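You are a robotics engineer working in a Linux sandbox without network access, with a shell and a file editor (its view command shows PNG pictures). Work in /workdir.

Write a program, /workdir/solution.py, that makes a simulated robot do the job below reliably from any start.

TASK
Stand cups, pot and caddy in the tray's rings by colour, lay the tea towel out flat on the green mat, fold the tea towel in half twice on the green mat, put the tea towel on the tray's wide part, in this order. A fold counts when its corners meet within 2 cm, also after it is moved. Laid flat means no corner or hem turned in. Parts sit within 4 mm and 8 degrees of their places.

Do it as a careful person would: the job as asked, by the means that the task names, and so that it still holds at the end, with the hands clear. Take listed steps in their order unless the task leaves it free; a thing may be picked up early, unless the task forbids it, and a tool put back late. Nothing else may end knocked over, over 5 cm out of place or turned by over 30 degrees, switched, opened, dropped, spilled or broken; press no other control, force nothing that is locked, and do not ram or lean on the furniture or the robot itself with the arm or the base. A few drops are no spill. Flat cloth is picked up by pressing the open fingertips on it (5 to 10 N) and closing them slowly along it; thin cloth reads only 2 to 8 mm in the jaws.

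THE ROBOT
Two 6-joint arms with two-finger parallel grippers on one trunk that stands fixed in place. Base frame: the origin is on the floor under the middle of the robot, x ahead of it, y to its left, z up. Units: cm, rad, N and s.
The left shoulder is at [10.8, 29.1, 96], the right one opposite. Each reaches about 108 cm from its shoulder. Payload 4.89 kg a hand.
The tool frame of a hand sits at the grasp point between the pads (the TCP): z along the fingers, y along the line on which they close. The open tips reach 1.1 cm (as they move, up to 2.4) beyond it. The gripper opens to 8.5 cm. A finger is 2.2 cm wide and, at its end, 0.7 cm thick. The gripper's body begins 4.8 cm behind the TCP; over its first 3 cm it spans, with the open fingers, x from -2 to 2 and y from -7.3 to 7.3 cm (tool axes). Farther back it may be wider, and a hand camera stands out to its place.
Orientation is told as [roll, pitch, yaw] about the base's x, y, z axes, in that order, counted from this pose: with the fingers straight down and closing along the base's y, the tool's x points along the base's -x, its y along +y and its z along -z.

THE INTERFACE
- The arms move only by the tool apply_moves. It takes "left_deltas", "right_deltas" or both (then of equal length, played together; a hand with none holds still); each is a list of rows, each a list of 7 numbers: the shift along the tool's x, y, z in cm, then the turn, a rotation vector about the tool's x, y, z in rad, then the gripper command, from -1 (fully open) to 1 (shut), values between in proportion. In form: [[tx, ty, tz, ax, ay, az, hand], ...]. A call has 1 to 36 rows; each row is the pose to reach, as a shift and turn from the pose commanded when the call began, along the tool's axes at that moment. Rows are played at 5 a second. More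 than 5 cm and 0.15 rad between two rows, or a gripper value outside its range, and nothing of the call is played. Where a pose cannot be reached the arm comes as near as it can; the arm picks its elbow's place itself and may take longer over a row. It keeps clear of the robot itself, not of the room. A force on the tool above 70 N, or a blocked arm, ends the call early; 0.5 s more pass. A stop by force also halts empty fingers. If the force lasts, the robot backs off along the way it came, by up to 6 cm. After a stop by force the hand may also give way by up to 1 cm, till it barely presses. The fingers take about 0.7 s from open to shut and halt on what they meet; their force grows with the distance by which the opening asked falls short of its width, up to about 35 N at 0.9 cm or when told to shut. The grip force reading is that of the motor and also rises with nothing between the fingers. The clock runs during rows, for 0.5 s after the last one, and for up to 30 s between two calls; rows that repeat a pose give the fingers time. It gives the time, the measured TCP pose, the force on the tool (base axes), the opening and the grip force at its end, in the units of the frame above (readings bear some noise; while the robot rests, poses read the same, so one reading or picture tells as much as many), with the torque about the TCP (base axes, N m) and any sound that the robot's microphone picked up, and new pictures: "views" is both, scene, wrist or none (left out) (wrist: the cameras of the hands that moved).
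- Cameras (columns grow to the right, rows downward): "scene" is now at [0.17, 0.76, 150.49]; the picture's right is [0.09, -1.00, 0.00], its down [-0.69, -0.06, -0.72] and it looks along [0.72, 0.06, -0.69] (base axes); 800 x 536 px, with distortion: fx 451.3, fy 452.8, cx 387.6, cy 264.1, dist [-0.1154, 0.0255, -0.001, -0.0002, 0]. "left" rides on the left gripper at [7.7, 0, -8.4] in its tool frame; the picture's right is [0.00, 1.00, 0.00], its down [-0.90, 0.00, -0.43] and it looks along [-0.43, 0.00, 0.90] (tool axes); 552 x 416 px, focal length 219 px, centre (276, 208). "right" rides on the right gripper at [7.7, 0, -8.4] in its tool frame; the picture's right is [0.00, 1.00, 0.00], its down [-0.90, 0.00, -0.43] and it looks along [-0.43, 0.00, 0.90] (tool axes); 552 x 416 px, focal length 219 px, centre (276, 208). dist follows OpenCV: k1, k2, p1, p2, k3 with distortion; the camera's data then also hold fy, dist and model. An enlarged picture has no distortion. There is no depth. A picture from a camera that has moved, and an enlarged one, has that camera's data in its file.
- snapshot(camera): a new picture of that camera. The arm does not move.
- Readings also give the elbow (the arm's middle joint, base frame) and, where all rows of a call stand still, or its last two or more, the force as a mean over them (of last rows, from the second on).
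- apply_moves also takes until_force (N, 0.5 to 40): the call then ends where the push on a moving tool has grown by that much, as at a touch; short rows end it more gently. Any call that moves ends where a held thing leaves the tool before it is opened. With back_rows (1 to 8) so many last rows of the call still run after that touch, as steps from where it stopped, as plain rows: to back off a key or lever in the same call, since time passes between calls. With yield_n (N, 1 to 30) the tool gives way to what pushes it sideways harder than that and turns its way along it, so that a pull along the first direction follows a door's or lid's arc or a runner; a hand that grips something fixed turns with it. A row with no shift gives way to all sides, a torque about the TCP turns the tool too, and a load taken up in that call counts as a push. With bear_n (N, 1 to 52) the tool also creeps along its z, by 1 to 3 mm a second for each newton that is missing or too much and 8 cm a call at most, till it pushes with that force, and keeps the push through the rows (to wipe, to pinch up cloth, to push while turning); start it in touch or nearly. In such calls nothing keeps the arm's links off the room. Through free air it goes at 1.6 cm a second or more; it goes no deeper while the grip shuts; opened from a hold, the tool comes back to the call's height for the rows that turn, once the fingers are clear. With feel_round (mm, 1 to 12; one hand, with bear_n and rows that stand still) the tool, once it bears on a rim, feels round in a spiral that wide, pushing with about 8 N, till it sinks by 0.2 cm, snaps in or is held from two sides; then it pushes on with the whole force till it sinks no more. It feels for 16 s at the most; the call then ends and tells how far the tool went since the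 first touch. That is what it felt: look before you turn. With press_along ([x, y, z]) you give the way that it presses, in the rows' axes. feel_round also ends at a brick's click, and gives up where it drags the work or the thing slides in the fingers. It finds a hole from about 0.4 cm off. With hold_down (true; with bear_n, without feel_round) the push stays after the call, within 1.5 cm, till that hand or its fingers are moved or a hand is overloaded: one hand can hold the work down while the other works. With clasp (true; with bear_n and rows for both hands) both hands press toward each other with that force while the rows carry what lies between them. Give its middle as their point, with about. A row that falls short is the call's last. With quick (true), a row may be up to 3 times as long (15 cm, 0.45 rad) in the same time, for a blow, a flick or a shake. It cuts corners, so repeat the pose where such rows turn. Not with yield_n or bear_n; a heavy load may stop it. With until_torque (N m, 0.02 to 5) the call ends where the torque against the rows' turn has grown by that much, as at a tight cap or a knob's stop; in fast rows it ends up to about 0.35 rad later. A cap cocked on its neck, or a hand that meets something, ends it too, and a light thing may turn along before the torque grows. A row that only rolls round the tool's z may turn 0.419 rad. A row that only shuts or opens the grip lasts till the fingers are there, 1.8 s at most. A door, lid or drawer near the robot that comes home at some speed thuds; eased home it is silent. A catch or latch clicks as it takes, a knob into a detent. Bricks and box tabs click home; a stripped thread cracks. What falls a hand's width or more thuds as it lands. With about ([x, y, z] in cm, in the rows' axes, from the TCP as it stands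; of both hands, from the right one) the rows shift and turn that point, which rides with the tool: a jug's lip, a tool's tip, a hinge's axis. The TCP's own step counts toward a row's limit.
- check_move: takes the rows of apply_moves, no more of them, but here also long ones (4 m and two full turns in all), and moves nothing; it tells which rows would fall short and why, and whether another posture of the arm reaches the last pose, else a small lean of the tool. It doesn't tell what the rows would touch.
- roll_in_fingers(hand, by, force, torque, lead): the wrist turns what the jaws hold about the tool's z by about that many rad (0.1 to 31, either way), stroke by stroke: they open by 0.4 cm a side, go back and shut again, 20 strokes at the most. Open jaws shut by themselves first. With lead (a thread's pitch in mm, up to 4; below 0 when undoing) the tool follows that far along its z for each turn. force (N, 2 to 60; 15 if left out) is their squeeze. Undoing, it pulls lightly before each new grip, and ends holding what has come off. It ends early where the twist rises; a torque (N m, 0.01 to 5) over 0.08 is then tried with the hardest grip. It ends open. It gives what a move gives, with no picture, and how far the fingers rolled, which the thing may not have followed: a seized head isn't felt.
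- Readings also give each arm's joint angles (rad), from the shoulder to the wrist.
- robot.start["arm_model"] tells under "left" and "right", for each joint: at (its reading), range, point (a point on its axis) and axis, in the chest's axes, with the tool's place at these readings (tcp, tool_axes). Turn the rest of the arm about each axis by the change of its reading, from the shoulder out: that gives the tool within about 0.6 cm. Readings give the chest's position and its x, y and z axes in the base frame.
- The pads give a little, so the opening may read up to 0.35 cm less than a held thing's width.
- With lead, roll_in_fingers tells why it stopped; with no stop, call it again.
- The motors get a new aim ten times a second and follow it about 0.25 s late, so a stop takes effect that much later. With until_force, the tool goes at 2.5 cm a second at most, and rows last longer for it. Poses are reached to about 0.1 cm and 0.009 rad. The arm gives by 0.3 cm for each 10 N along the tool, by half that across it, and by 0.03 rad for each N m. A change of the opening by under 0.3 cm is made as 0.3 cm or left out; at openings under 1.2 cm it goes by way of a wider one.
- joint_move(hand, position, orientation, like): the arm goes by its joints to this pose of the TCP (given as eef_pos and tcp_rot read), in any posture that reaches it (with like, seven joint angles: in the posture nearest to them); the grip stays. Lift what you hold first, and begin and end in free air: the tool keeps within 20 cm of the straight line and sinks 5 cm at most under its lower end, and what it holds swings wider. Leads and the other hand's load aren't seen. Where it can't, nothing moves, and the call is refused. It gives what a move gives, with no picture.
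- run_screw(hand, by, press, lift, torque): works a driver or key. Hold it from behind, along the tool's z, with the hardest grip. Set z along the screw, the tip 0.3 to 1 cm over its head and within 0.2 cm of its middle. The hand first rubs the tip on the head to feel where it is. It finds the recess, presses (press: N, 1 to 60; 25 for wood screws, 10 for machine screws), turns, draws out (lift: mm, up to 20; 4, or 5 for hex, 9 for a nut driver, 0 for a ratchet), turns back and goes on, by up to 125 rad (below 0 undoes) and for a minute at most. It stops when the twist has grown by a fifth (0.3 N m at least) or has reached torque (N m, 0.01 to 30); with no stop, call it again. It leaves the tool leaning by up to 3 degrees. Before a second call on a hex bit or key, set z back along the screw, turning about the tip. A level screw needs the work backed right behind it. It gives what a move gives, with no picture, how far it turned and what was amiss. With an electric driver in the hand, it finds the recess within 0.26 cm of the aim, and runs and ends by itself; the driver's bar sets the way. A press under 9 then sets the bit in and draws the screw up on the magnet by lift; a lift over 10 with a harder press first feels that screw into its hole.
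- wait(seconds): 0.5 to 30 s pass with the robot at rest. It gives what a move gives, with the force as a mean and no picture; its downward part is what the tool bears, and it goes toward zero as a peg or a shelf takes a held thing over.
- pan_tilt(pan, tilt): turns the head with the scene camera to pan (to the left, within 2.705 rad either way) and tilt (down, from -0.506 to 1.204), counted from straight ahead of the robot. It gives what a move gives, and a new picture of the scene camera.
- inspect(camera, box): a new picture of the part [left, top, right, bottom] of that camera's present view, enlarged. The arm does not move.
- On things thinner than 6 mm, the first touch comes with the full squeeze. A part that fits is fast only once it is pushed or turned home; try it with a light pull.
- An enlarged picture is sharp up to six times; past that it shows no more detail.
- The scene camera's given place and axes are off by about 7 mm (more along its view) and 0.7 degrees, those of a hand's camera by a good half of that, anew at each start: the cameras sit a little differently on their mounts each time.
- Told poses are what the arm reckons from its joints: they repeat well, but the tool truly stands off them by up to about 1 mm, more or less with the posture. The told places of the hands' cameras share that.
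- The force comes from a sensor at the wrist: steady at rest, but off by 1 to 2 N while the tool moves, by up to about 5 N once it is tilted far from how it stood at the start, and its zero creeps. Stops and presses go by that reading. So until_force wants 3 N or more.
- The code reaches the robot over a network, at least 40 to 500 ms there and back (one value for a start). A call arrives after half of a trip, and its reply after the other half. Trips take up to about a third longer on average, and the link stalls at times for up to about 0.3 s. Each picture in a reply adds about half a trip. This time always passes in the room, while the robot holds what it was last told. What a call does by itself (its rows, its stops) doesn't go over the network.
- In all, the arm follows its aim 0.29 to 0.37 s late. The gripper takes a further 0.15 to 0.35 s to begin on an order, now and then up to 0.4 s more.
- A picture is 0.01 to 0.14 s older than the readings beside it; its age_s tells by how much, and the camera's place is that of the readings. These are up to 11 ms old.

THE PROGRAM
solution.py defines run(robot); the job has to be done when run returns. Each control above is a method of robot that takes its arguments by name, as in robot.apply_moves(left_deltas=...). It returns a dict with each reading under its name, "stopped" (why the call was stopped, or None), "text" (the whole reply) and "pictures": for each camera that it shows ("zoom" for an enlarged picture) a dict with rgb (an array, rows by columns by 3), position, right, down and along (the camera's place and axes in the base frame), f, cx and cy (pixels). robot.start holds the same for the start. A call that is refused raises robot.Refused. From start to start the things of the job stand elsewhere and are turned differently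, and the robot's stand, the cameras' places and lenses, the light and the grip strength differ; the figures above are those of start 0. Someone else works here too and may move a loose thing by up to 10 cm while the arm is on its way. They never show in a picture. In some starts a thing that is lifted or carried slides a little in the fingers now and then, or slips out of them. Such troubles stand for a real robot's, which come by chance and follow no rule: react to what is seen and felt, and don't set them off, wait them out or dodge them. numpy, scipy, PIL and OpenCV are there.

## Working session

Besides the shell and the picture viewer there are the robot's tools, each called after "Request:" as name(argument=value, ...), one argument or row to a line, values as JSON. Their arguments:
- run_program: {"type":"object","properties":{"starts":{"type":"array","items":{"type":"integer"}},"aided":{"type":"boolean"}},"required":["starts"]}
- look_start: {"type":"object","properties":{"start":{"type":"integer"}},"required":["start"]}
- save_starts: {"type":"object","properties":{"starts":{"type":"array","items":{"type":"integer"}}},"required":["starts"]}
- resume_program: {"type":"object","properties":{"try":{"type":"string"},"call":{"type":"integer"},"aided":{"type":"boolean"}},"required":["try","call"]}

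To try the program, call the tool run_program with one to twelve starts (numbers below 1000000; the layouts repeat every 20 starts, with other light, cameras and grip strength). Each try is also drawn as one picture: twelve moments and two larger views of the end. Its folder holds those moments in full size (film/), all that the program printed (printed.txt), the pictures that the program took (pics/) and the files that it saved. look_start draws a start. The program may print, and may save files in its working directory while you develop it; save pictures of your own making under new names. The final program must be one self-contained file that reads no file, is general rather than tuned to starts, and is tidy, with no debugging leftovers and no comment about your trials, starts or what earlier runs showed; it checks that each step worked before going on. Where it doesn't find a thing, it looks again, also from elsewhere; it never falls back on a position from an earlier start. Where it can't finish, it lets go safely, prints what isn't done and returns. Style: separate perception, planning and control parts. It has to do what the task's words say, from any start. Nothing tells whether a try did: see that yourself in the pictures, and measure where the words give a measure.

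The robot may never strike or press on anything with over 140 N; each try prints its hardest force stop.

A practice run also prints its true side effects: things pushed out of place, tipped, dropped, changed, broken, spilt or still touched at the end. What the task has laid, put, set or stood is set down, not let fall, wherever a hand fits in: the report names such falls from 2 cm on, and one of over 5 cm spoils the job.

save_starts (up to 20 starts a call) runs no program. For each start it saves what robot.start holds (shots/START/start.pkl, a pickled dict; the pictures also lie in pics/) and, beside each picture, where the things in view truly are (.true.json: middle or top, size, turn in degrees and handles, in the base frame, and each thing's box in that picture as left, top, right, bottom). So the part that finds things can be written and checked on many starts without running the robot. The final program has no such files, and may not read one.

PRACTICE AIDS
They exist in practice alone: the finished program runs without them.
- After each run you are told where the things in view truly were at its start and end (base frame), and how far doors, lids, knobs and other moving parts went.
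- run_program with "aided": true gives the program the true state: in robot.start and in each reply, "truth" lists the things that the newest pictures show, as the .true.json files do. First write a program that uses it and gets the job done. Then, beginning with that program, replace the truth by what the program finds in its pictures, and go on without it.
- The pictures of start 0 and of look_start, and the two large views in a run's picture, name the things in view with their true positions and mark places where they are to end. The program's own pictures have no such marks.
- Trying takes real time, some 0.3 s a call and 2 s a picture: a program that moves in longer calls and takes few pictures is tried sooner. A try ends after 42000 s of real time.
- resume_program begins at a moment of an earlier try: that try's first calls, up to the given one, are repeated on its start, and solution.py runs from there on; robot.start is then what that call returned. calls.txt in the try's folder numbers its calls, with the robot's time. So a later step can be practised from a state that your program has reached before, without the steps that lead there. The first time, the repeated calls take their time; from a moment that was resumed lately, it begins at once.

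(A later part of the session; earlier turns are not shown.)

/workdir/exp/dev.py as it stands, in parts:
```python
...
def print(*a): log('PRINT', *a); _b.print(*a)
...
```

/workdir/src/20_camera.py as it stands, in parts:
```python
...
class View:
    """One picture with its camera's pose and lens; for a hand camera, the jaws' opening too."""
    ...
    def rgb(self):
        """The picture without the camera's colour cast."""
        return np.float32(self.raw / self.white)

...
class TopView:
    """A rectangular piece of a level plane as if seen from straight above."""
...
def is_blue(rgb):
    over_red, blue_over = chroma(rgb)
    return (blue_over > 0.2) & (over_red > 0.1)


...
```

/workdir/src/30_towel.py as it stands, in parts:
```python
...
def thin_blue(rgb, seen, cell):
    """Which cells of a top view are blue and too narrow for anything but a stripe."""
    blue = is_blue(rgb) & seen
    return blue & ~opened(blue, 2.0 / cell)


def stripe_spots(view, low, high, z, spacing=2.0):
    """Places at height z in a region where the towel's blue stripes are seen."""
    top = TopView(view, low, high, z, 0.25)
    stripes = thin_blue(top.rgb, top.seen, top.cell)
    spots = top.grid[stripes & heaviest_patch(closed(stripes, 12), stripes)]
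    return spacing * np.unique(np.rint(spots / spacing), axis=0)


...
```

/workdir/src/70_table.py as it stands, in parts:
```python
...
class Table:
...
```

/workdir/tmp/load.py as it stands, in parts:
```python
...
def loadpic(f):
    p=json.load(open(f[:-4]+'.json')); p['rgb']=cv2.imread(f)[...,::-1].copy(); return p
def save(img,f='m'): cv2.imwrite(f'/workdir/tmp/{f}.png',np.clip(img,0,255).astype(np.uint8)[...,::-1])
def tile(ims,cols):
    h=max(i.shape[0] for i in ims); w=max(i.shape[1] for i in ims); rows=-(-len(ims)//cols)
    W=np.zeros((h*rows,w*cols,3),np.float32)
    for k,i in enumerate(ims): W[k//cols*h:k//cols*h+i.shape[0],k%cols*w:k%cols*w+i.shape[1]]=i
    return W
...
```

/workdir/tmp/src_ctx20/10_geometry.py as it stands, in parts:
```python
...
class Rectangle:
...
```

```bash
cd /workdir; cat src/00_head.py src/10_geometry.py src/20_camera.py src/22_mat.py
```

```text
"""Sets a tea tray: cups, pot and caddy go into their rings, then the tea towel is spread on
the green mat, folded in half twice and laid on the tray's wide part.

Parts: geometry, perception, planning, control, and the job's steps. Units are cm, rad and N,
in the robot's base frame.
"""
import contextlib
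import functools
import itertools
import math
from dataclasses import dataclass, replace

import cv2
import numpy as np
from scipy import ndimage, optimize
from scipy.spatial.transform import Rotation



# ======================================================================================
# Geometry
# ======================================================================================

AHEAD, LEFTWARD, UP = np.array([1.0, 0.0]), np.array([0.0, 1.0]), np.array([0.0, 0.0, 1.0])
TOOL_DOWN = np.diag([-1.0, 1.0, -1.0])


def unit(vector):
    vector = np.asarray(vector, float)
    return vector / max(np.linalg.norm(vector), 1e-9)


def distance(a, b):
    return float(np.linalg.norm(np.asarray(a, float) - np.asarray(b, float)))


def heading(angle):
    return np.array([np.cos(angle), np.sin(angle)])


def angle_of(vector):
    return math.atan2(vector[1], vector[0])


def left_of(vector):
    return np.array([-vector[1], vector[0]])


def rotated(vector, angle):
    return vector[0] * heading(angle) + vector[1] * left_of(heading(angle))


def wrap(angle):
    return (angle + math.pi) % (2 * math.pi) - math.pi


def turn_between(first, second):
    return wrap(angle_of(second) - angle_of(first))


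def at_height(xy, z):
    """Points of the plane (any leading shape) as 3D points at height z."""
    xy = np.asarray(xy, float)[..., :2]
    return np.concatenate([xy, np.broadcast_to(z, xy.shape[:-1])[..., None]], axis=-1)


def turn(rotation_vector):
    return Rotation.from_rotvec(rotation_vector).as_matrix()


@dataclass
class Pose:
    """A hand's pose: fingers down, turned by yaw, then leaned the way `lean` points and by
    as many rad as it is long. The jaws close across the yaw's heading; the camera sits behind."""
    position: np.ndarray
    yaw: float = 0.0
    lean: np.ndarray = (0.0, 0.0)

    def __post_init__(self):
        self.position, self.lean = np.array(self.position, float), np.array(self.lean, float)
        self.axes = turn(at_height(-left_of(self.lean), 0.0)) @ turn(self.yaw * UP) @ TOOL_DOWN

    @classmethod
    def placing(cls, tool_point, place, yaw, lean):
        """The pose that puts a point given in tool axes at a place."""
        return cls(place - cls(np.zeros(3), yaw, lean).axes @ tool_point, yaw, lean)

    @classmethod
    def from_axes(cls, position, axes, yaw_near):
        lean = unit(axes[:2, 2]) * math.acos(min(1.0, -axes[2, 2]))
        upright = turn(at_height(left_of(lean), 0.0)) @ axes
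        return cls(position, yaw_near + wrap(angle_of(-upright[:, 0]) - yaw_near), lean)

    def place_of(self, tool_points):
        return self.position + np.asarray(tool_points, float) @ self.axes.T

    def shifted(self, shift):
        return Pose(self.position + shift, self.yaw, self.lean)

    def raised_to(self, z):
        return Pose(at_height(self.position, z), self.yaw, self.lean)

    def taken_along(self, frame):
        """Where the pose comes to be if the origin is moved and turned to a frame (x, y, angle)."""
        position = at_height(frame[:2] + rotated(self.position, frame[2]), self.position[2])
        return Pose(position, self.yaw + frame[2], rotated(self.lean, frame[2]))

    def toward(self, other, share):
        return Pose(self.position + share * (other.position - self.position),
                    self.yaw + share * (other.yaw - self.yaw),
                    self.lean + share * (other.lean - self.lean))

    def turn_to(self, other):
        """An upper bound on the angle turned on the way to another pose."""
        return abs(other.yaw - self.yaw) + distance(other.lean, self.lean)

    def gap_to(self, other):
        return distance(self.position, other.position) + 5.0 * self.turn_to(other)


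@dataclass
class Rectangle:
    centre: np.ndarray
    along: np.ndarray
    length: float
    width: float

    @classmethod
    def around(cls, points):
        """The smallest rectangle round the points; `along` follows its longer side."""
        centre, (first, second), degrees = cv2.minAreaRect(np.float32(points))
        along = heading(math.radians(degrees))
        if first < second:
            first, second, along = second, first, left_of(along)
        return cls(np.array(centre), along, first, second)

    def point(self, along, across):
        """The point at these shares (-1 to 1) of the half length and half width."""
        return (self.centre + along * self.length / 2 * self.along
                + across * self.width / 2 * left_of(self.along))

    def corners(self, grown=0.0):
        return np.array([self.point(a, b) + grown * (a * self.along + b * left_of(self.along))
                         for a, b in ((-1, -1), (1, -1), (1, 1), (-1, 1))])

    def margin(self, points):
        """How far inside the outline each point lies; negative outside."""
        offset = np.asarray(points, float)[..., :2] - self.centre
        return np.minimum(self.length / 2 - np.abs(offset @ self.along),
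                          self.width / 2 - np.abs(offset @ left_of(self.along)))


@dataclass
class Quadrangle:
    """Four corners: near right, far right, far left, near left."""
    corners: np.ndarray

    @classmethod
    def fitting(cls, points):
        """The quadrangle whose sides pass closest to the points of an outline."""
        rough = Rectangle.around(points).corners()
        rough = np.roll(rough, -np.argmin(rough.sum(axis=1)), axis=0)
        fit = optimize.least_squares(lambda values: cls(values.reshape(4, 2)).margin(points),
                                     rough.ravel(), loss="soft_l1", f_scale=0.2)
        return cls(fit.x.reshape(4, 2))

    @property
    def sides(self):
        return list(zip(self.corners, np.roll(self.corners, -1, axis=0)))

    @property
    def depths(self):
        """The lengths of the right and of the left side."""
        return np.array([distance(*side) for side in self.sides[0::2]])

    @property
    def breadths(self):
        """The lengths of the far and of the near side."""
        return np.array([distance(*side) for side in self.sides[1::2]])

    @property
    def diagonals(self):
        """Both diagonals, the shorter one first, each as its left end and its right end."""
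        return sorted((self.corners[[2, 0]], self.corners[[3, 1]]), key=lambda ends: distance(*ends))

    @property
    def heading(self):
        """The direction from the near side's middle to the far side's."""
        return angle_of(self.point(1, 0) - self.point(-1, 0))

    @property
    def bearing(self):
        """The direction from the right side's middle to the left side's."""
        return angle_of(self.point(0, 1) - self.point(0, -1))

    @property
    def skew(self):
        return distance(*self.diagonals[1]) - distance(*self.diagonals[0])

    def point(self, ahead, aside):
        """The point at these shares (-1 to 1) of the way from the middle to the far and left side."""
        return np.array([(1 + a * ahead) * (1 + b * aside) / 4
                         for a, b in ((-1, -1), (1, -1), (1, 1), (-1, 1))]) @ self.corners

    def margin(self, points):
        """How far inside the outline each point lies; negative outside."""
        return np.min([(points - a) @ left_of(unit(b - a)) for a, b in self.sides], axis=0)

    def misfit(self, points):
        """How far at most an outline strays from the sides, away from the corners."""
        away = np.linalg.norm(points[:, None] - self.corners, axis=2).min(axis=1) > 6.0
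        return np.abs(self.margin(points[away])).max(initial=0.0)


# ======================================================================================
# Perception: cameras
# ======================================================================================

FULLY_OPEN = 8.5


class View:
    """One picture with its camera's pose and lens; for a hand camera, the jaws' opening too."""

    def __init__(self, picture, mount=np.zeros(6), white=np.ones(3), opening=None):
        told_axes = np.array([picture["right"], picture["down"], picture["along"]], float).T
        self.axes = told_axes @ turn(mount[3:])
        self.position = np.array(picture["position"], float) + told_axes @ mount[:3]
        self.focal = np.array([picture["f"], picture.get("fy", picture["f"])], float)
        self.centre = np.array([picture["cx"], picture["cy"]], float) - 0.5
        self.distortion = np.array(picture.get("dist", np.zeros(5)), float)
        self.raw, self.white, self.opening = picture["rgb"], white, opening

    def rgb(self):
        """The picture without the camera's colour cast."""
        return np.float32(self.raw / self.white)

    def project(self, points):
        """Pixels of the points, and whether each is in the picture and clear of the hand."""
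        local = (np.asarray(points, float) - self.position) @ self.axes
        flat = local[..., :2] / np.maximum(local[..., 2:], 1e-3)
        x, y = flat[..., 0], flat[..., 1]
        seen = (local[..., 2] > 0) & (x * x + y * y < 2.5)
        if self.opening is not None:
            seen &= ~self.behind_hand(x, y)
        if self.distortion.any():
            k1, k2, p1, p2, k3 = self.distortion
            r2 = np.minimum(x * x + y * y, 2.5)
            radial = 1 + r2 * (k1 + r2 * (k2 + r2 * k3))
            flat = np.stack([x * radial + 2 * p1 * x * y + p2 * (r2 + 2 * x * x),
                             y * radial + p1 * (r2 + 2 * y * y) + 2 * p2 * x * y], axis=-1)
        pixels = flat * self.focal + self.centre
        seen &= ((pixels >= 0) & (pixels <= np.array(self.raw.shape[1::-1]) - 1)).all(axis=-1)
        return pixels, seen

    def behind_hand(self, x, y):
        """Whether the hand that carries this camera hides these directions of view."""
        gap = 0.087 * self.opening / 2 - 0.05
        outer = gap + 0.2 + 1.2 * np.maximum(y - 0.12, 0) + 2.0 * np.maximum(y - 0.3, 0)
        return (y > 0.68) | ((y > 0.12) & (np.abs(x) > gap) & (np.abs(x) < outer))

    def sample(self, image, points):
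        """Values of an image of this view at the points, and which of them are seen."""
        pixels, seen = self.project(points)
        listed = np.float32(pixels).reshape(-1, 2)
        padded = np.resize(listed, (-(-len(listed) // 1024), 1024, 2))
        values = cv2.remap(image, padded, None, cv2.INTER_LINEAR)
        values = values.reshape(-1, *image.shape[2:])[:len(listed)]
        return values.reshape(seen.shape + image.shape[2:]), seen


class TopView:
    """A rectangular piece of a level plane as if seen from straight above."""

    def __init__(self, view, low, high, z, cell):
        self.low, self.cell = np.asarray(low, float), cell
        shape = np.ceil((np.asarray(high) - self.low) / cell).astype(int)
        self.grid = self.place(np.moveaxis(np.indices(shape), 0, -1))
        self.rgb, self.seen = view.sample(view.rgb, at_height(self.grid, z))

    def place(self, index):
        return self.low + np.asarray(index) * self.cell

    def lookup(self, image, points):
        """Values of an image on this grid at the nearest cells; zero beyond its border."""
        index = np.rint((np.asarray(points)[..., :2] - self.low) / self.cell).astype(int)
        inside = ((index >= 0) & (index < image.shape[:2])).all(axis=-1)
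        index = index * inside[..., None]
        return image[index[..., 0], index[..., 1]] * inside


def chroma(rgb):
    """Log ratios green to red and blue to green: colour apart from brightness."""
    logs = np.log(np.maximum(rgb, 0) + 6.0)
    return logs[..., 1] - logs[..., 0], logs[..., 2] - logs[..., 1]


def is_green(rgb):
    """Holds under glare too, and whether a camera's cast is warm or cold."""
    over_red, blue_over = chroma(rgb)
    return (over_red - blue_over > 0.14) & (over_red + blue_over > -0.25) & (blue_over < 0.1)


def is_blue(rgb):
    over_red, blue_over = chroma(rgb)
    return (blue_over > 0.2) & (over_red > 0.1)


def is_red(rgb):
    over_red, blue_over = chroma(rgb)
    return (over_red < -0.55) & (blue_over > -0.45)


def is_white(rgb):
    over_red, blue_over = chroma(rgb)
    return (np.abs(over_red + 0.03) < 0.13) & (np.abs(blue_over + 0.02) < 0.15)


def is_wood(rgb):
    over_red, blue_over = chroma(rgb)
    return (np.abs(over_red + 0.2) < 0.17) & (np.abs(blue_over + 0.42) < 0.28)


def is_brownish(rgb):
    return chroma(rgb)[1] < -0.1


def rough_cast(rgb):
    """A camera's colour cast, if the brightest parts of its picture are truly white."""
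    colours = np.float32(rgb).reshape(-1, 3)
    bright = colours[colours.min(axis=1) >= np.percentile(colours.min(axis=1), 92)]
    return np.median(bright / np.maximum(bright.mean(axis=1, keepdims=True), 1), axis=0)


def disc(radius):
    size = 2 * int(round(radius)) + 1
    return cv2.getStructuringElement(cv2.MORPH_ELLIPSE, (size, size))


def opened(mask, radius):
    return cv2.morphologyEx(np.uint8(mask), cv2.MORPH_OPEN, disc(radius)) > 0


def closed(mask, radius):
    return cv2.morphologyEx(np.uint8(mask), cv2.MORPH_CLOSE, disc(radius)) > 0


def heaviest_patch(mask, weight=None):
    """The connected part of a mask with the most cells, or with the most weight."""
    labels, count = ndimage.label(mask)
    if count == 0:
        return mask
    sums = np.bincount(labels.ravel(), (mask if weight is None else weight & mask).ravel())
    return (labels == np.argmax(sums)) & mask


# ======================================================================================
# Perception: the mat, which also serves to calibrate the hand cameras
# ======================================================================================

WORKSPACE = (np.array([30.0, -75.0]), np.array([125.0, 75.0]))
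MAT_SIZE, MAT_TINT = np.array([54.0, 52.0]), np.array([0.79, 1.0, 0.885])


def guess_table_height(first, second):
    """The height at which two views agree best about where the green mat lies."""
    def agreement(z):
        tops = [TopView(view, *WORKSPACE, z, 1.0) for view in (first, second)]
        both = tops[0].seen & tops[1].seen
        a, b = (is_green(top.rgb) & both for top in tops)
        return (a & b).sum() / ((a | b).sum() + 100)

    heights = np.arange(55.0, 92.0, 0.5)
    scores = [agreement(z) for z in heights]
    return float(heights[np.argmax(scores)]) if max(scores) > 0.5 else None


def find_mat(view, z):
    """The mat's outline, or None. `along` is the side that runs to the robot's left."""
    top = TopView(view, *WORKSPACE, z, 0.4)
    patch = heaviest_patch(opened(closed(is_green(top.rgb) & top.seen, 1), 10))
    if patch.sum() * top.cell ** 2 < 1200:
        return None
    rough = Rectangle.around(top.grid[opened(patch, 25) if opened(patch, 25).any() else patch])
    along = max((rough.along, left_of(rough.along)), key=lambda axis: abs(axis[1]))
    axes = np.array([along, left_of(along)]) * np.sign(along[1])
    local = top.grid[patch] @ axes.T
    ends = []
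    for axis in (0, 1):
        lanes = np.rint(local[:, 1 - axis]).astype(int)
        labels, names = lanes - lanes.min() + 1, np.unique(lanes - lanes.min() + 1)
        ends.append([np.median(extreme(local[:, axis], labels, names))
                     for extreme in (ndimage.minimum, ndimage.maximum)])
    ends = np.array(ends)
    size = ends[:, 1] - ends[:, 0] + top.cell
    return Rectangle(ends.mean(axis=1) @ axes, axes[0], *size) if np.allclose(size, MAT_SIZE, 0.2) else None


def mat_border(mat, step=0.7):
    """Points along the mat's four sides, with their outward normals and side numbers."""
    points, normals, sides = [], [], []
    corners = mat.corners()
    for side, (start, end) in enumerate(zip(corners, np.roll(corners, -1, axis=0))):
        shares = np.arange(2.0, distance(start, end) - 2.0, step) / distance(start, end)
        points += list(start + shares[:, None] * (end - start))
        normals += [-left_of(unit(end - start))] * len(shares)
        sides += [side] * len(shares)
    return np.array(points), np.array(normals), np.array(sides)


def colour_cast(views, mat, z):
    """A camera's colour cast, from the white table top round the mat; where that is overexposed,
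    from the mat itself."""
    def colours_at(offsets):
        spots = at_height([points + offset * normals for offset in offsets], z)
        samples = [view.sample(view.raw, spots) for view in views]
        return np.float32(np.concatenate([values[seen] for values, seen in samples]))

    points, normals, _ = mat_border(mat)
    whites = colours_at((1.5, 2.2, 3.0, 4.0))
    whites = whites[whites.min(axis=1) > 0.6 * np.percentile(np.append(whites.min(axis=1), 115), 90)]
    unclipped = whites[whites.max(axis=1) < 245]
    if len(unclipped) < max(30, len(whites) / 3):
        unclipped = colours_at((-3.0, -6.0)) / MAT_TINT
    if len(unclipped) == 0:
        return rough_cast(views[0].raw)
    return np.median(unclipped / unclipped.mean(axis=1, keepdims=True), axis=0)


def table_edge_x(views, mat, z):
    """Where the bright table top ends before the mat, or None; from views from above the table."""
    offsets, ends = np.arange(0.8, 10.0, 0.05), []
    lanes = np.array([mat.point(along, 1) for along in np.linspace(-0.9, 0.9, 30)])
    lines = lanes[:, None] - offsets[:, None] * AHEAD
    for view in views:
        colours, seen = view.sample(view.rgb, at_height(lines, z))
        darker = (colours[..., 2] < 0.8 * colours[:, :1, 2]) | ~seen
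        for line, end, shown in zip(lines, np.argmax(darker, axis=1), seen):
            if end > 0 and shown[end] and view.position[0] > line[end, 0]:
                ends.append(line[end, 0])
    return float(np.median(ends)) if len(ends) > 10 else None


def mat_edge_pixels(view, mat, z, reach):
    """Pixels where a view shows the step from mat to table, with their side numbers."""
    points, normals, sides = mat_border(mat)
    offsets = np.arange(-reach - 0.6, reach + 0.6, 0.05)
    lines = points[:, None] + offsets[:, None] * normals[:, None]
    colours, seen = view.sample(view.rgb, at_height(lines, z))
    rise = ndimage.gaussian_filter1d(colours[..., 0], 2.0, axis=1, order=1)
    peak = np.argmax(rise[:, 12:-12], axis=1) + 12
    rows = np.arange(len(points))
    inner, outer = colours[rows, peak - 12], colours[rows, peak + 12]
    good = (seen.all(axis=1) & is_green(inner) & ~is_green(outer)
            & (outer[:, 0] > 1.4 * inner[:, 0]))
    near_peak = np.abs(np.arange(len(offsets)) - peak[:, None]) <= 8
    weights = np.maximum(rise - 0.3 * rise[rows, peak, None], 0) * near_peak + 1e-9
    found = points + normals * (weights @ offsets / weights.sum(axis=1))[:, None]
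    return view.project(at_height(found[good], z))[0], sides[good]


def calibrate_mount(pictures, white, opening, mat, z):
    """How a camera truly sits, from its pictures of the mat's edges.

    Returns its shift and turn, the mat's outline (refined if there are several pictures), and
    the typical misfit in pixels. How far blur shifts the edges is fitted along with them.
    """
    doubt = 2.0 if len(pictures) > 1 else 1e-3
    spread = np.array([0.5] * 3 + [0.008] * 3 + [0.2, doubt, doubt, 0.02 * doubt])

    def outline_after(change):
        return Rectangle(mat.centre + change[7:9], heading(angle_of(mat.along) + change[9]),
                         *MAT_SIZE)

    def misfits(change, edges):
        corners, parts = at_height(outline_after(change).corners(), z), []
        for picture, (pixels, sides) in zip(pictures, edges):
            view = View(picture, change[:6])
            lines = np.cross(corners - view.position, np.roll(corners, -1, 0) - view.position)
            lines = lines @ view.axes
            lines /= np.linalg.norm(lines[:, :2], axis=1, keepdims=True)
            parts.append((at_height(pixels - view.centre, view.focal[0]) * lines[sides]).sum(axis=1))
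        return np.concatenate(parts) - change[6]

    change = np.zeros(len(spread))
    for reach, scale in ((4.0, 2.0), (1.5, 0.7), (0.5, 0.3)):
        edges = [mat_edge_pixels(View(picture, change[:6], white, opening), outline_after(change),
                                 z, reach) for picture in pictures]
        change = optimize.least_squares(lambda c: np.r_[misfits(c, edges), 0.3 * c / spread],
                                        change, loss="soft_l1", f_scale=scale, x_scale=spread).x
    rest = np.abs(misfits(change, edges))
    return change[:6], outline_after(change), np.median(rest) if len(rest) > 80 else math.inf
```

```bash
cd /workdir; ls runs | tail -14; cat tmp/load.py; cat tmp/t98.py | head -50; cat exp/w2.py; cat exp/dev.py
```

```text
043_start94
043_start98
049_start200
049_start201
049_start202
049_start203
049_start215
049_start216
049_start217
049_start84
049_start89
049_start91
049_start93
049_start94
import glob,pickle,json,time,sys,os
for f in sorted(glob.glob('/workdir/src/*.py')): exec(compile(open(f).read(),f,'exec'))
def thing(truth, name): return [t for t in truth if t['name'] == name]
def data(s): return pickle.load(open(f'/workdir/runs/006_start{s}/data.pkl','rb'))
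def loadpic(f):
    p=json.load(open(f[:-4]+'.json')); p['rgb']=cv2.imread(f)[...,::-1].copy(); return p
def save(img,f='m'): cv2.imwrite(f'/workdir/tmp/{f}.png',np.clip(img,0,255).astype(np.uint8)[...,::-1])
def tile(ims,cols):
    h=max(i.shape[0] for i in ims); w=max(i.shape[1] for i in ims); rows=-(-len(ims)//cols)
    W=np.zeros((h*rows,w*cols,3),np.float32)
    for k,i in enumerate(ims): W[k//cols*h:k//cols*h+i.shape[0],k%cols*w:k%cols*w+i.shape[1]]=i
    return W
SS=(0,3,5,7,9,12,14,16)
np.set_printoptions(precision=2,suppress=True,linewidth=160)
# colour statistics of all saved starts: table white, mat chroma, clipping
exec(open('/workdir/tmp/load.py').read())
def start_of(s):
    st=pickle.load(open(f'/workdir/shots/{s}/start.pkl','rb')); T=[]
    for f in glob.glob(f'/workdir/shots/{s}/pics/*scene*.true.json'): T=json.load(open(f))['things']
    return st,T
def mat_of(T): return Rectangle(np.array([t for t in T if t['name']=='green mat'][0]['top'][:2]),LEFTWARD,54.0,52.0)
STARTS=sorted(int(os.path.basename(d)) for d in glob.glob('/workdir/shots/*'))
if __name__=='__main__' and len(sys.argv)>1:
  R=[]
  for s in STARTS:
    st,T=start_of(s); mat=mat_of(T)
    for cam in ('scene','right'):
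        p=st['pictures'][cam]; op=8.5 if cam!='scene' else None
        w=table_white([View(p,opening=op)],mat,72.03); w0=white_of(p['rgb'])
        v=View(p,white=w,opening=op); t=TopView(v,*mat.corners(-3)[[3,1]].clip(None,None)[np.argsort([0,1])] if 0 else (mat.centre-22,mat.centre+22),72.03,0.5)
        c=t.rgb[t.seen]; a,b=chroma(c); g=(a>0.0)&(b<0.05)&(c[:,1]>40)
        pts,nr,_=mat_border(mat); tab,seen=v.sample(v.raw,at_height(pts+2*nr,72.03)); tab=tab[seen]
        R.append([s,cam=='right',*np.percentile(a[g],[3,50,97]),np.median(b[g]),np.median(c[g,1]),np.median(tab.max(1)),(tab.max(1)>=245).mean(),*w,np.abs(w-w0).max()])
  R=np.array(R); np.save('/workdir/tmp/col.npy',R)
  for k,n in enumerate('a3 a50 a97 b50 matG tab clip wR wG wB werr'.split()):
    for cam in (0,1): print(n,cam,np.percentile(R[R[:,1]==cam,k+2],[0,2,10,50,90,98,100]))
  print(R[np.argsort(R[:,3])[:6]]); print(R[np.argsort(-R[:,-1])[:8]])
# logs what the head sees of the corners at each look at a spread or folded towel
def _cstat(tw):
    q = tw.quadrangle; mg = q.margin(tw.outline)
    jut = [-mg[np.linalg.norm(tw.outline - c, axis=1) < 5].min(initial=9) for c in q.corners]
    lacks = []
    for place, following in q.sides:
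        ways = np.array([rotated(unit(following - place), a) for a in np.linspace(0.35, 1.22, 30)])
        lacks.append(((tw.outline - place) @ ways.T).min(axis=0).max())
    return f"lack {np.round(lacks, 2).tolist()} jut {np.round(jut, 2).tolist()} skew {q.skew:.1f} d {q.depths} b {q.breadths}"
def _true_corners():
    if 'tea towel' not in TRUTH: return ''
    c = np.array(TRUTH['tea towel']['own_corners']); return c[np.argsort([angle_of(p[:2] - c[:, :2].mean(0)) for p in c])].tolist()
_cc = TowelView.compare_corners
def _cc2(self, other):
    try: log('   > CORNERS hand', _cstat(self), '| head', _cstat(other), '| true', _true_corners())
    except Exception as e: log('   > CORNERS failed', e)
    return _cc(self, other)
TowelView.compare_corners = _cc2
_lam = look_at_mat
def look_at_mat(rig, table):
    tw = _lam(rig, table)
    try:
        if tw.is_folded_to(TOWEL_WIDTH, TOWEL_LENGTH / 2, 2.5) and (tw.area > 600 or 300 < tw.area < 380):
            v = rig.look('scene', at_height(Rectangle.around(tw.outline).corners(5.0), table.z))
            log('   > FOLDED hand', _cstat(tw), '| head', _cstat(TowelView(v, table.mat, table.z, is_green)), '| true', _true_corners())
        elif 300 < tw.area < 380 and tw.is_folded_to(TOWEL_LENGTH / 2, TOWEL_WIDTH / 2, 2.5):
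            v = rig.look('scene', at_height(Rectangle.around(tw.outline).corners(5.0), table.z))
            log('   > FOLDED hand', _cstat(tw), '| head', _cstat(TowelView(v, table.mat, table.z, is_green)), '| true', _true_corners())
    except Exception as e: log('   > FOLDED failed', e)
    return tw

# ---------------- development wrapper (not part of the final program) ----------------
import time as _time, pickle as _pickle, traceback as _tb, builtins as _b, os as _os
np.set_printoptions(precision=2, suppress=True, linewidth=200)
_LOG = open('log.txt', 'a'); _b.print('WALL', _time.strftime('%H:%M:%S'), file=_LOG); _T0 = _time.time(); TRUTH = {}; CAP = [4300]
START = int(_os.getcwd().split('start')[-1].split('_')[0]) if 'start' in _os.getcwd() else -1
def log(*a): _b.print(*a, file=_LOG, flush=True)
def print(*a): log('PRINT', *a); _b.print(*a)
class _Spy:
    def __init__(s, robot):
        s.r = robot; s.start = robot.start; s.Refused = robot.Refused; s.n = 0; s.pics = 0; s.note(robot.start)
    def note(s, reply):
        t = reply.get('truth')
        if t:
            TRUTH['all'] = t
            for x in t: TRUTH[x['name']] = x
    def __getattr__(s, name):
        def call(**kw):
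            if _time.time() - _T0 > CAP[0]: raise RuntimeError('dev time cap')
            s.n += 1; r = getattr(s.r, name)(**kw); s.note(r)
            if name in ('snapshot', 'inspect'):
                s.pics += 1; t = TRUTH.get('tea towel', {})
                log(f"{s.n:3d} pic {kw['camera']}", 'towel', t.get('own_corners'), t.get('lies_open'), t.get('top_z'))
            else:
                hs = [h for h in HANDS if h + '_deltas' in kw]
                n = len(kw[hs[0] + '_deltas']) if hs else 0
                log(f"{s.n:3d} real {_time.time()-_T0:4.0f} t {r['time']:5.1f} n{n}", *[f"{h[0]} {r[h+'_eef_pos']} {np.array(r[h+'_tcp_rot'])} F{r[h+'_ft_force']} w{r[h+'_width']} g{r[h+'_gripper_force']}" for h in hs],
                    (r['stopped'] or '')[:70], *[x[:150] for x in r['text'].split('\n') if 'reach' in x or 'short' in x or 'sound' in x])
            return r
        return call
def _traced(name, show):
    f = globals().get(name)
    if f is None: return
    def g(*a, **k):
        r = f(*a, **k)
        try: log('   >', name, show(r, *a))
        except Exception as e: log('   >', name, 'show failed', e)
        return r
    globals()[name] = g
_NM = {'cup': 'small tea cup', 'pot': 'sugar pot', 'caddy': 'tea caddy'}
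def _err(t):
    c = [x for x in TRUTH.get('all', []) if x['name'] == _NM[t.kind.name]]
    if not c: return ''
    x = min(c, key=lambda x: distance(x['centre'][:2], t.middle[:2]))
    return f"err {t.middle - x['centre']} tilt {x['tilt']}"
def _d(t): return f"{t.kind.name} {np.round(t.middle, 2)} tilt {math.degrees(t.tilt):.0f} az {math.degrees(angle_of(t.axis)):.0f} sc {t.score:.2f} {_err(t)}"
def _terr(t):
    x = TRUTH.get('tea tray')
    return x and f"err {t.centre - x['centre'][:2]} {math.degrees(wrap(t.yaw - math.radians(x['yaw']))):.1f}"
_depth = [0]
_traced('touch_table', lambda r, *a: r)
_traced('calibrate_mount', lambda r, *a: (r[0], r[1].centre, round(r[2], 2)))
_traced('survey_tea_set', lambda r, *a: ' | '.join(map(_d, r.things)))
_traced('refine_tray', lambda r, *a: (r[0].centre, round(r[1], 2), _terr(r[0])))
_traced('plan_carry', lambda r, *a: (a[1].kind.name, a[1].middle, a[2].middle, round(a[2].tilt, 1), r and np.array([r.cost, r.grasp.lean, r.pick_spin, r.goal_spin])))
_traced('refine_held', lambda r, *a: (_d(r), 'shift', r.middle - a[1].middle))
_traced('find_likely', lambda r, *a: ' | '.join(map(_d, r)))
_traced('find_pose', lambda r, *a: (len(a[0]), _d(r)))
_rt = refine_place
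def refine_place(views, *a, **k):
    r = _rt(views, *a, **k)
    if len(views) == 1: log('   > refine_place', _d(r), 'shift', r.middle - a[0].middle)
    return r
_P = lambda ps: ps and {h: p and (p.spot, 'yaw', round(p.pose.yaw, 2), 'lean', p.pose.lean, 'op', p.opening) for h, p in ps.items()}
_traced('plan_spread', lambda r, *a: (_P(r[0]), r[1]))
_traced('plan_lift', lambda r, *a: r and _P({r[0]: r[1]}))
_traced('plan_fetch', lambda r, *a: _P({a[1]: r}))
_traced('plan_crease', lambda r, *a: _P(r))
_traced('plan_slide', lambda r, *a: {h: [p.position[:2] for p in v] for h, v in r.items()})
_traced('pull_taut', lambda r, *a: r)
_traced('sight_far_corner', lambda r, *a: f"('{a[2]}' {a[3]} {r} {tc().tolist() if TRUTH else ''}")
_traced('take_hem', lambda r, *a: (r, [a[0].opening(h) for h in a[1]]))
_traced('table_edge_x', lambda r, *a: r)
_traced('lay_flat', lambda r, *a: 'FLAT ' + _tz())
_traced('fold_first', lambda r, *a: 'HALF ' + _tz())
_traced('fold_second', lambda r, *a: 'PACKET ' + _tz())
_traced('look_at_wide_part', lambda r, *a: 'TRAY ' + _tz())
_traced('plan_squaring', lambda r, *a: {h: [p.position[:2] for p in v] for h, v in r.items()})
_N = [0]
def _tz(): t = TRUTH.get('tea towel'); return str((t['own_corners'], t['lies_open'], t['top_z'])) if t else ''
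def tc(): return np.array(TRUTH['tea towel']['own_corners'])[:, :2]
def _spread():
    if 'tea towel' not in TRUTH: return ''
    c = tc()
    return f"SPREAD {np.round([distance(c[i], c[j]) for i, j in ((0, 1), (2, 3), (0, 3), (1, 2), (0, 2), (1, 3))], 1)}"
def draw_towel(tw, k=1):
    im = np.clip(tw.top.rgb * tw.top.seen[..., None], 0, 255).astype(np.uint8).copy(); tips = tw.tips() if len(tw.outline) else []
    P = lambda p: tuple(int(round(v)) for v in ((p - tw.top.low) / tw.CELL)[::-1])
    for t in tips:
        c = (255, 0, 0) if t.likeness > .6 else (255, 160, 0)
        cv2.line(im, P(t.place), P(t.place + 3 * t.along), c, 1)
    if 'tea towel' in TRUTH:
        for c in tc(): cv2.circle(im, P(c), 2, (255, 0, 255), 1)
    im = np.ascontiguousarray(im[::-1, ::-1]); H, W = im.shape[:2]
    for t in tips:
        x, y = P(t.place - 2 * unit(t.along + t.across)); cv2.putText(im, f"{t.likeness:.2f}".replace('0.', '.'), (W - x - 14, H - y + 4), 0, 0.4, (255, 255, 255))
    _N[0] += 1; cv2.putText(im, f"{START}/{_N[0]}", (4, 14), 0, 0.5, (255, 255, 0)); cv2.imwrite(f'top{_N[0]:02d}.png', im[:, :, ::-1])
    r = tw.quadrangle if len(tw.outline) and tw.area > 200 else None
    return f"top{_N[0]} area {tw.area:.0f} " + (f"{r.point(0, 0)} d{r.depths} b{r.breadths} skew {r.skew:.1f} dir {math.degrees(angle_of(r.point(0, 1) - r.point(0, -1))):.0f} mf {r.misfit(tw.outline):.1f} lack {np.round([c.lack for c in tw.corners], 1)} " if r else '') + _spread()
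_traced('look_at_mat', lambda r, *a: draw_towel(r))
_traced('look_at_wide_part', lambda r, *a: draw_towel(r))
def _staged(name):
    f = globals().get(name)
    if f is None: return
    def g(*a, **k):
        log('STAGE', name, 'after call', a[0].robot.n)
        if name == 'fold_onto_tray': _keep(a[0], a[1], tea_set=_pack(a[2]))
        return f(*a, **k)
    globals()[name] = g
for _n in 'fold_onto_tray fetch_towel spread_out slide_into_place open_further fold_first fold_second put_on_tray grip_closed_end hang_over_edge smooth_corners bring_far_hem_near crimp_corners strip_near_hem square_up make_neat free_hands make_way seat_tea_set withdraw'.split(): _staged(_n)
def _pack(ts): return dict(tray=ts.tray.__dict__, kinds=[k.name for k in ts.kinds], things=[(t.kind.name, t.foot) for t in ts.things], spots=ts.towel_spots, z=ts.table.z, mat=ts.table.mat.__dict__)
def _unpack(d):
    K = {k.name: k for k in KINDS}
    return TeaSet(Table(d['z'], Rectangle(**d['mat'])), Tray(**d['tray']), [K[n] for n in d['kinds']], [Thing(K[n], f, UP) for n, f in d['things']], d['spots'])
def _keep(rig, table, **more):
    _pickle.dump(dict(start={k: v for k, v in rig.robot.start.items() if k in ('arm_model', 'chest position', 'pictures')}, mounts=rig.mounts, whites=rig.whites, z=table.z, mat=table.mat.__dict__, **more), open('state.pkl', 'wb'))
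def _restore(robot, folder):
    st = _pickle.load(open(f'/workdir/runs/{folder}/state.pkl', 'rb'))
    robot.start = dict(robot.start, **st['start']); rig = Rig(robot); rig.mounts, rig.whites = st['mounts'], st['whites']
    rig.asked = {h: (0.0 if rig.opening(h) < 1.5 else rig.opening(h)) for h in HANDS}
    return rig, Table(st['z'], Rectangle(**st['mat']), st['mat']['centre'][0] - 29.0), st
#EXTRA#
_run = run
def run(robot):
    try: _run(_Spy(robot))
    except BaseException:
        log(_tb.format_exc()); _b.print('DEV-EXC', _tb.format_exc().splitlines()[-1]); raise SystemExit(1)
    log('END real', round(_time.time() - _T0))
```

```bash
cd /workdir; ls runs/049_start94 runs/049_start94/pics | head -30; grep -n "fetch_towel" runs/049_start94/log.txt | head -3; cat > tmp/t107.py <<'E'
exec(open('/workdir/tmp/load.py').read())
st=pickle.load(open('/workdir/runs/049_start94/state.pkl','rb'))
table=Table(st['z'],Rectangle(**st['mat']))
p=loadpic('/workdir/runs/049_start94/pics/384_scene.png')
v=View(p,st['mounts']['scene'],st['whites']['scene'])
print(st['whites'],table.mat.centre)
sp=stripe_spots(v,*table.tray_side,table.z+2); print(len(sp),sp.min(0),sp.max(0))
sp=stripe_spots(v,*table.other_side,table.z+2); print(len(sp),sp.min(0) if len(sp) else '',sp.max(0) if len(sp) else '')
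top=TopView(v,*table.tray_side,table.z+2,0.25); s=thin_blue(top.rgb,top.seen,top.cell)
im=top.rgb.copy(); im2=im.copy(); im2[is_blue(top.rgb)]=(0,255,255); im2[s]=(255,0,0)
save(cv2.resize(tile([im[::-1,::-1],im2[::-1,::-1]],2),None,fx=2,fy=2))
E
python3 tmp/t107.py
```

```text
runs/049_start94:
calls.txt
film
film.png
log.txt
pics
printed.txt
solution.py
state.pkl
top01.png
top02.png
top03.png
top04.png
top05.png
top06.png
top07.png
top08.png
top09.png
top10.png
top11.png
top12.png
top13.png
top14.png
top15.png
top16.png
top17.png
top18.png
top19.png
top20.png

342:STAGE fetch_towel after call 234
352:STAGE fetch_towel after call 240
362:STAGE fetch_towel after call 246
{'scene': array([1.06, 1.  , 0.94], dtype=float32), 'right': array([1.07, 1.  , 0.93], dtype=float32), 'left': array([1.08, 0.99, 0.93], dtype=float32)} [ 84.04 -20.12]
26 [112.  30.] [116.  54.]
0  
```

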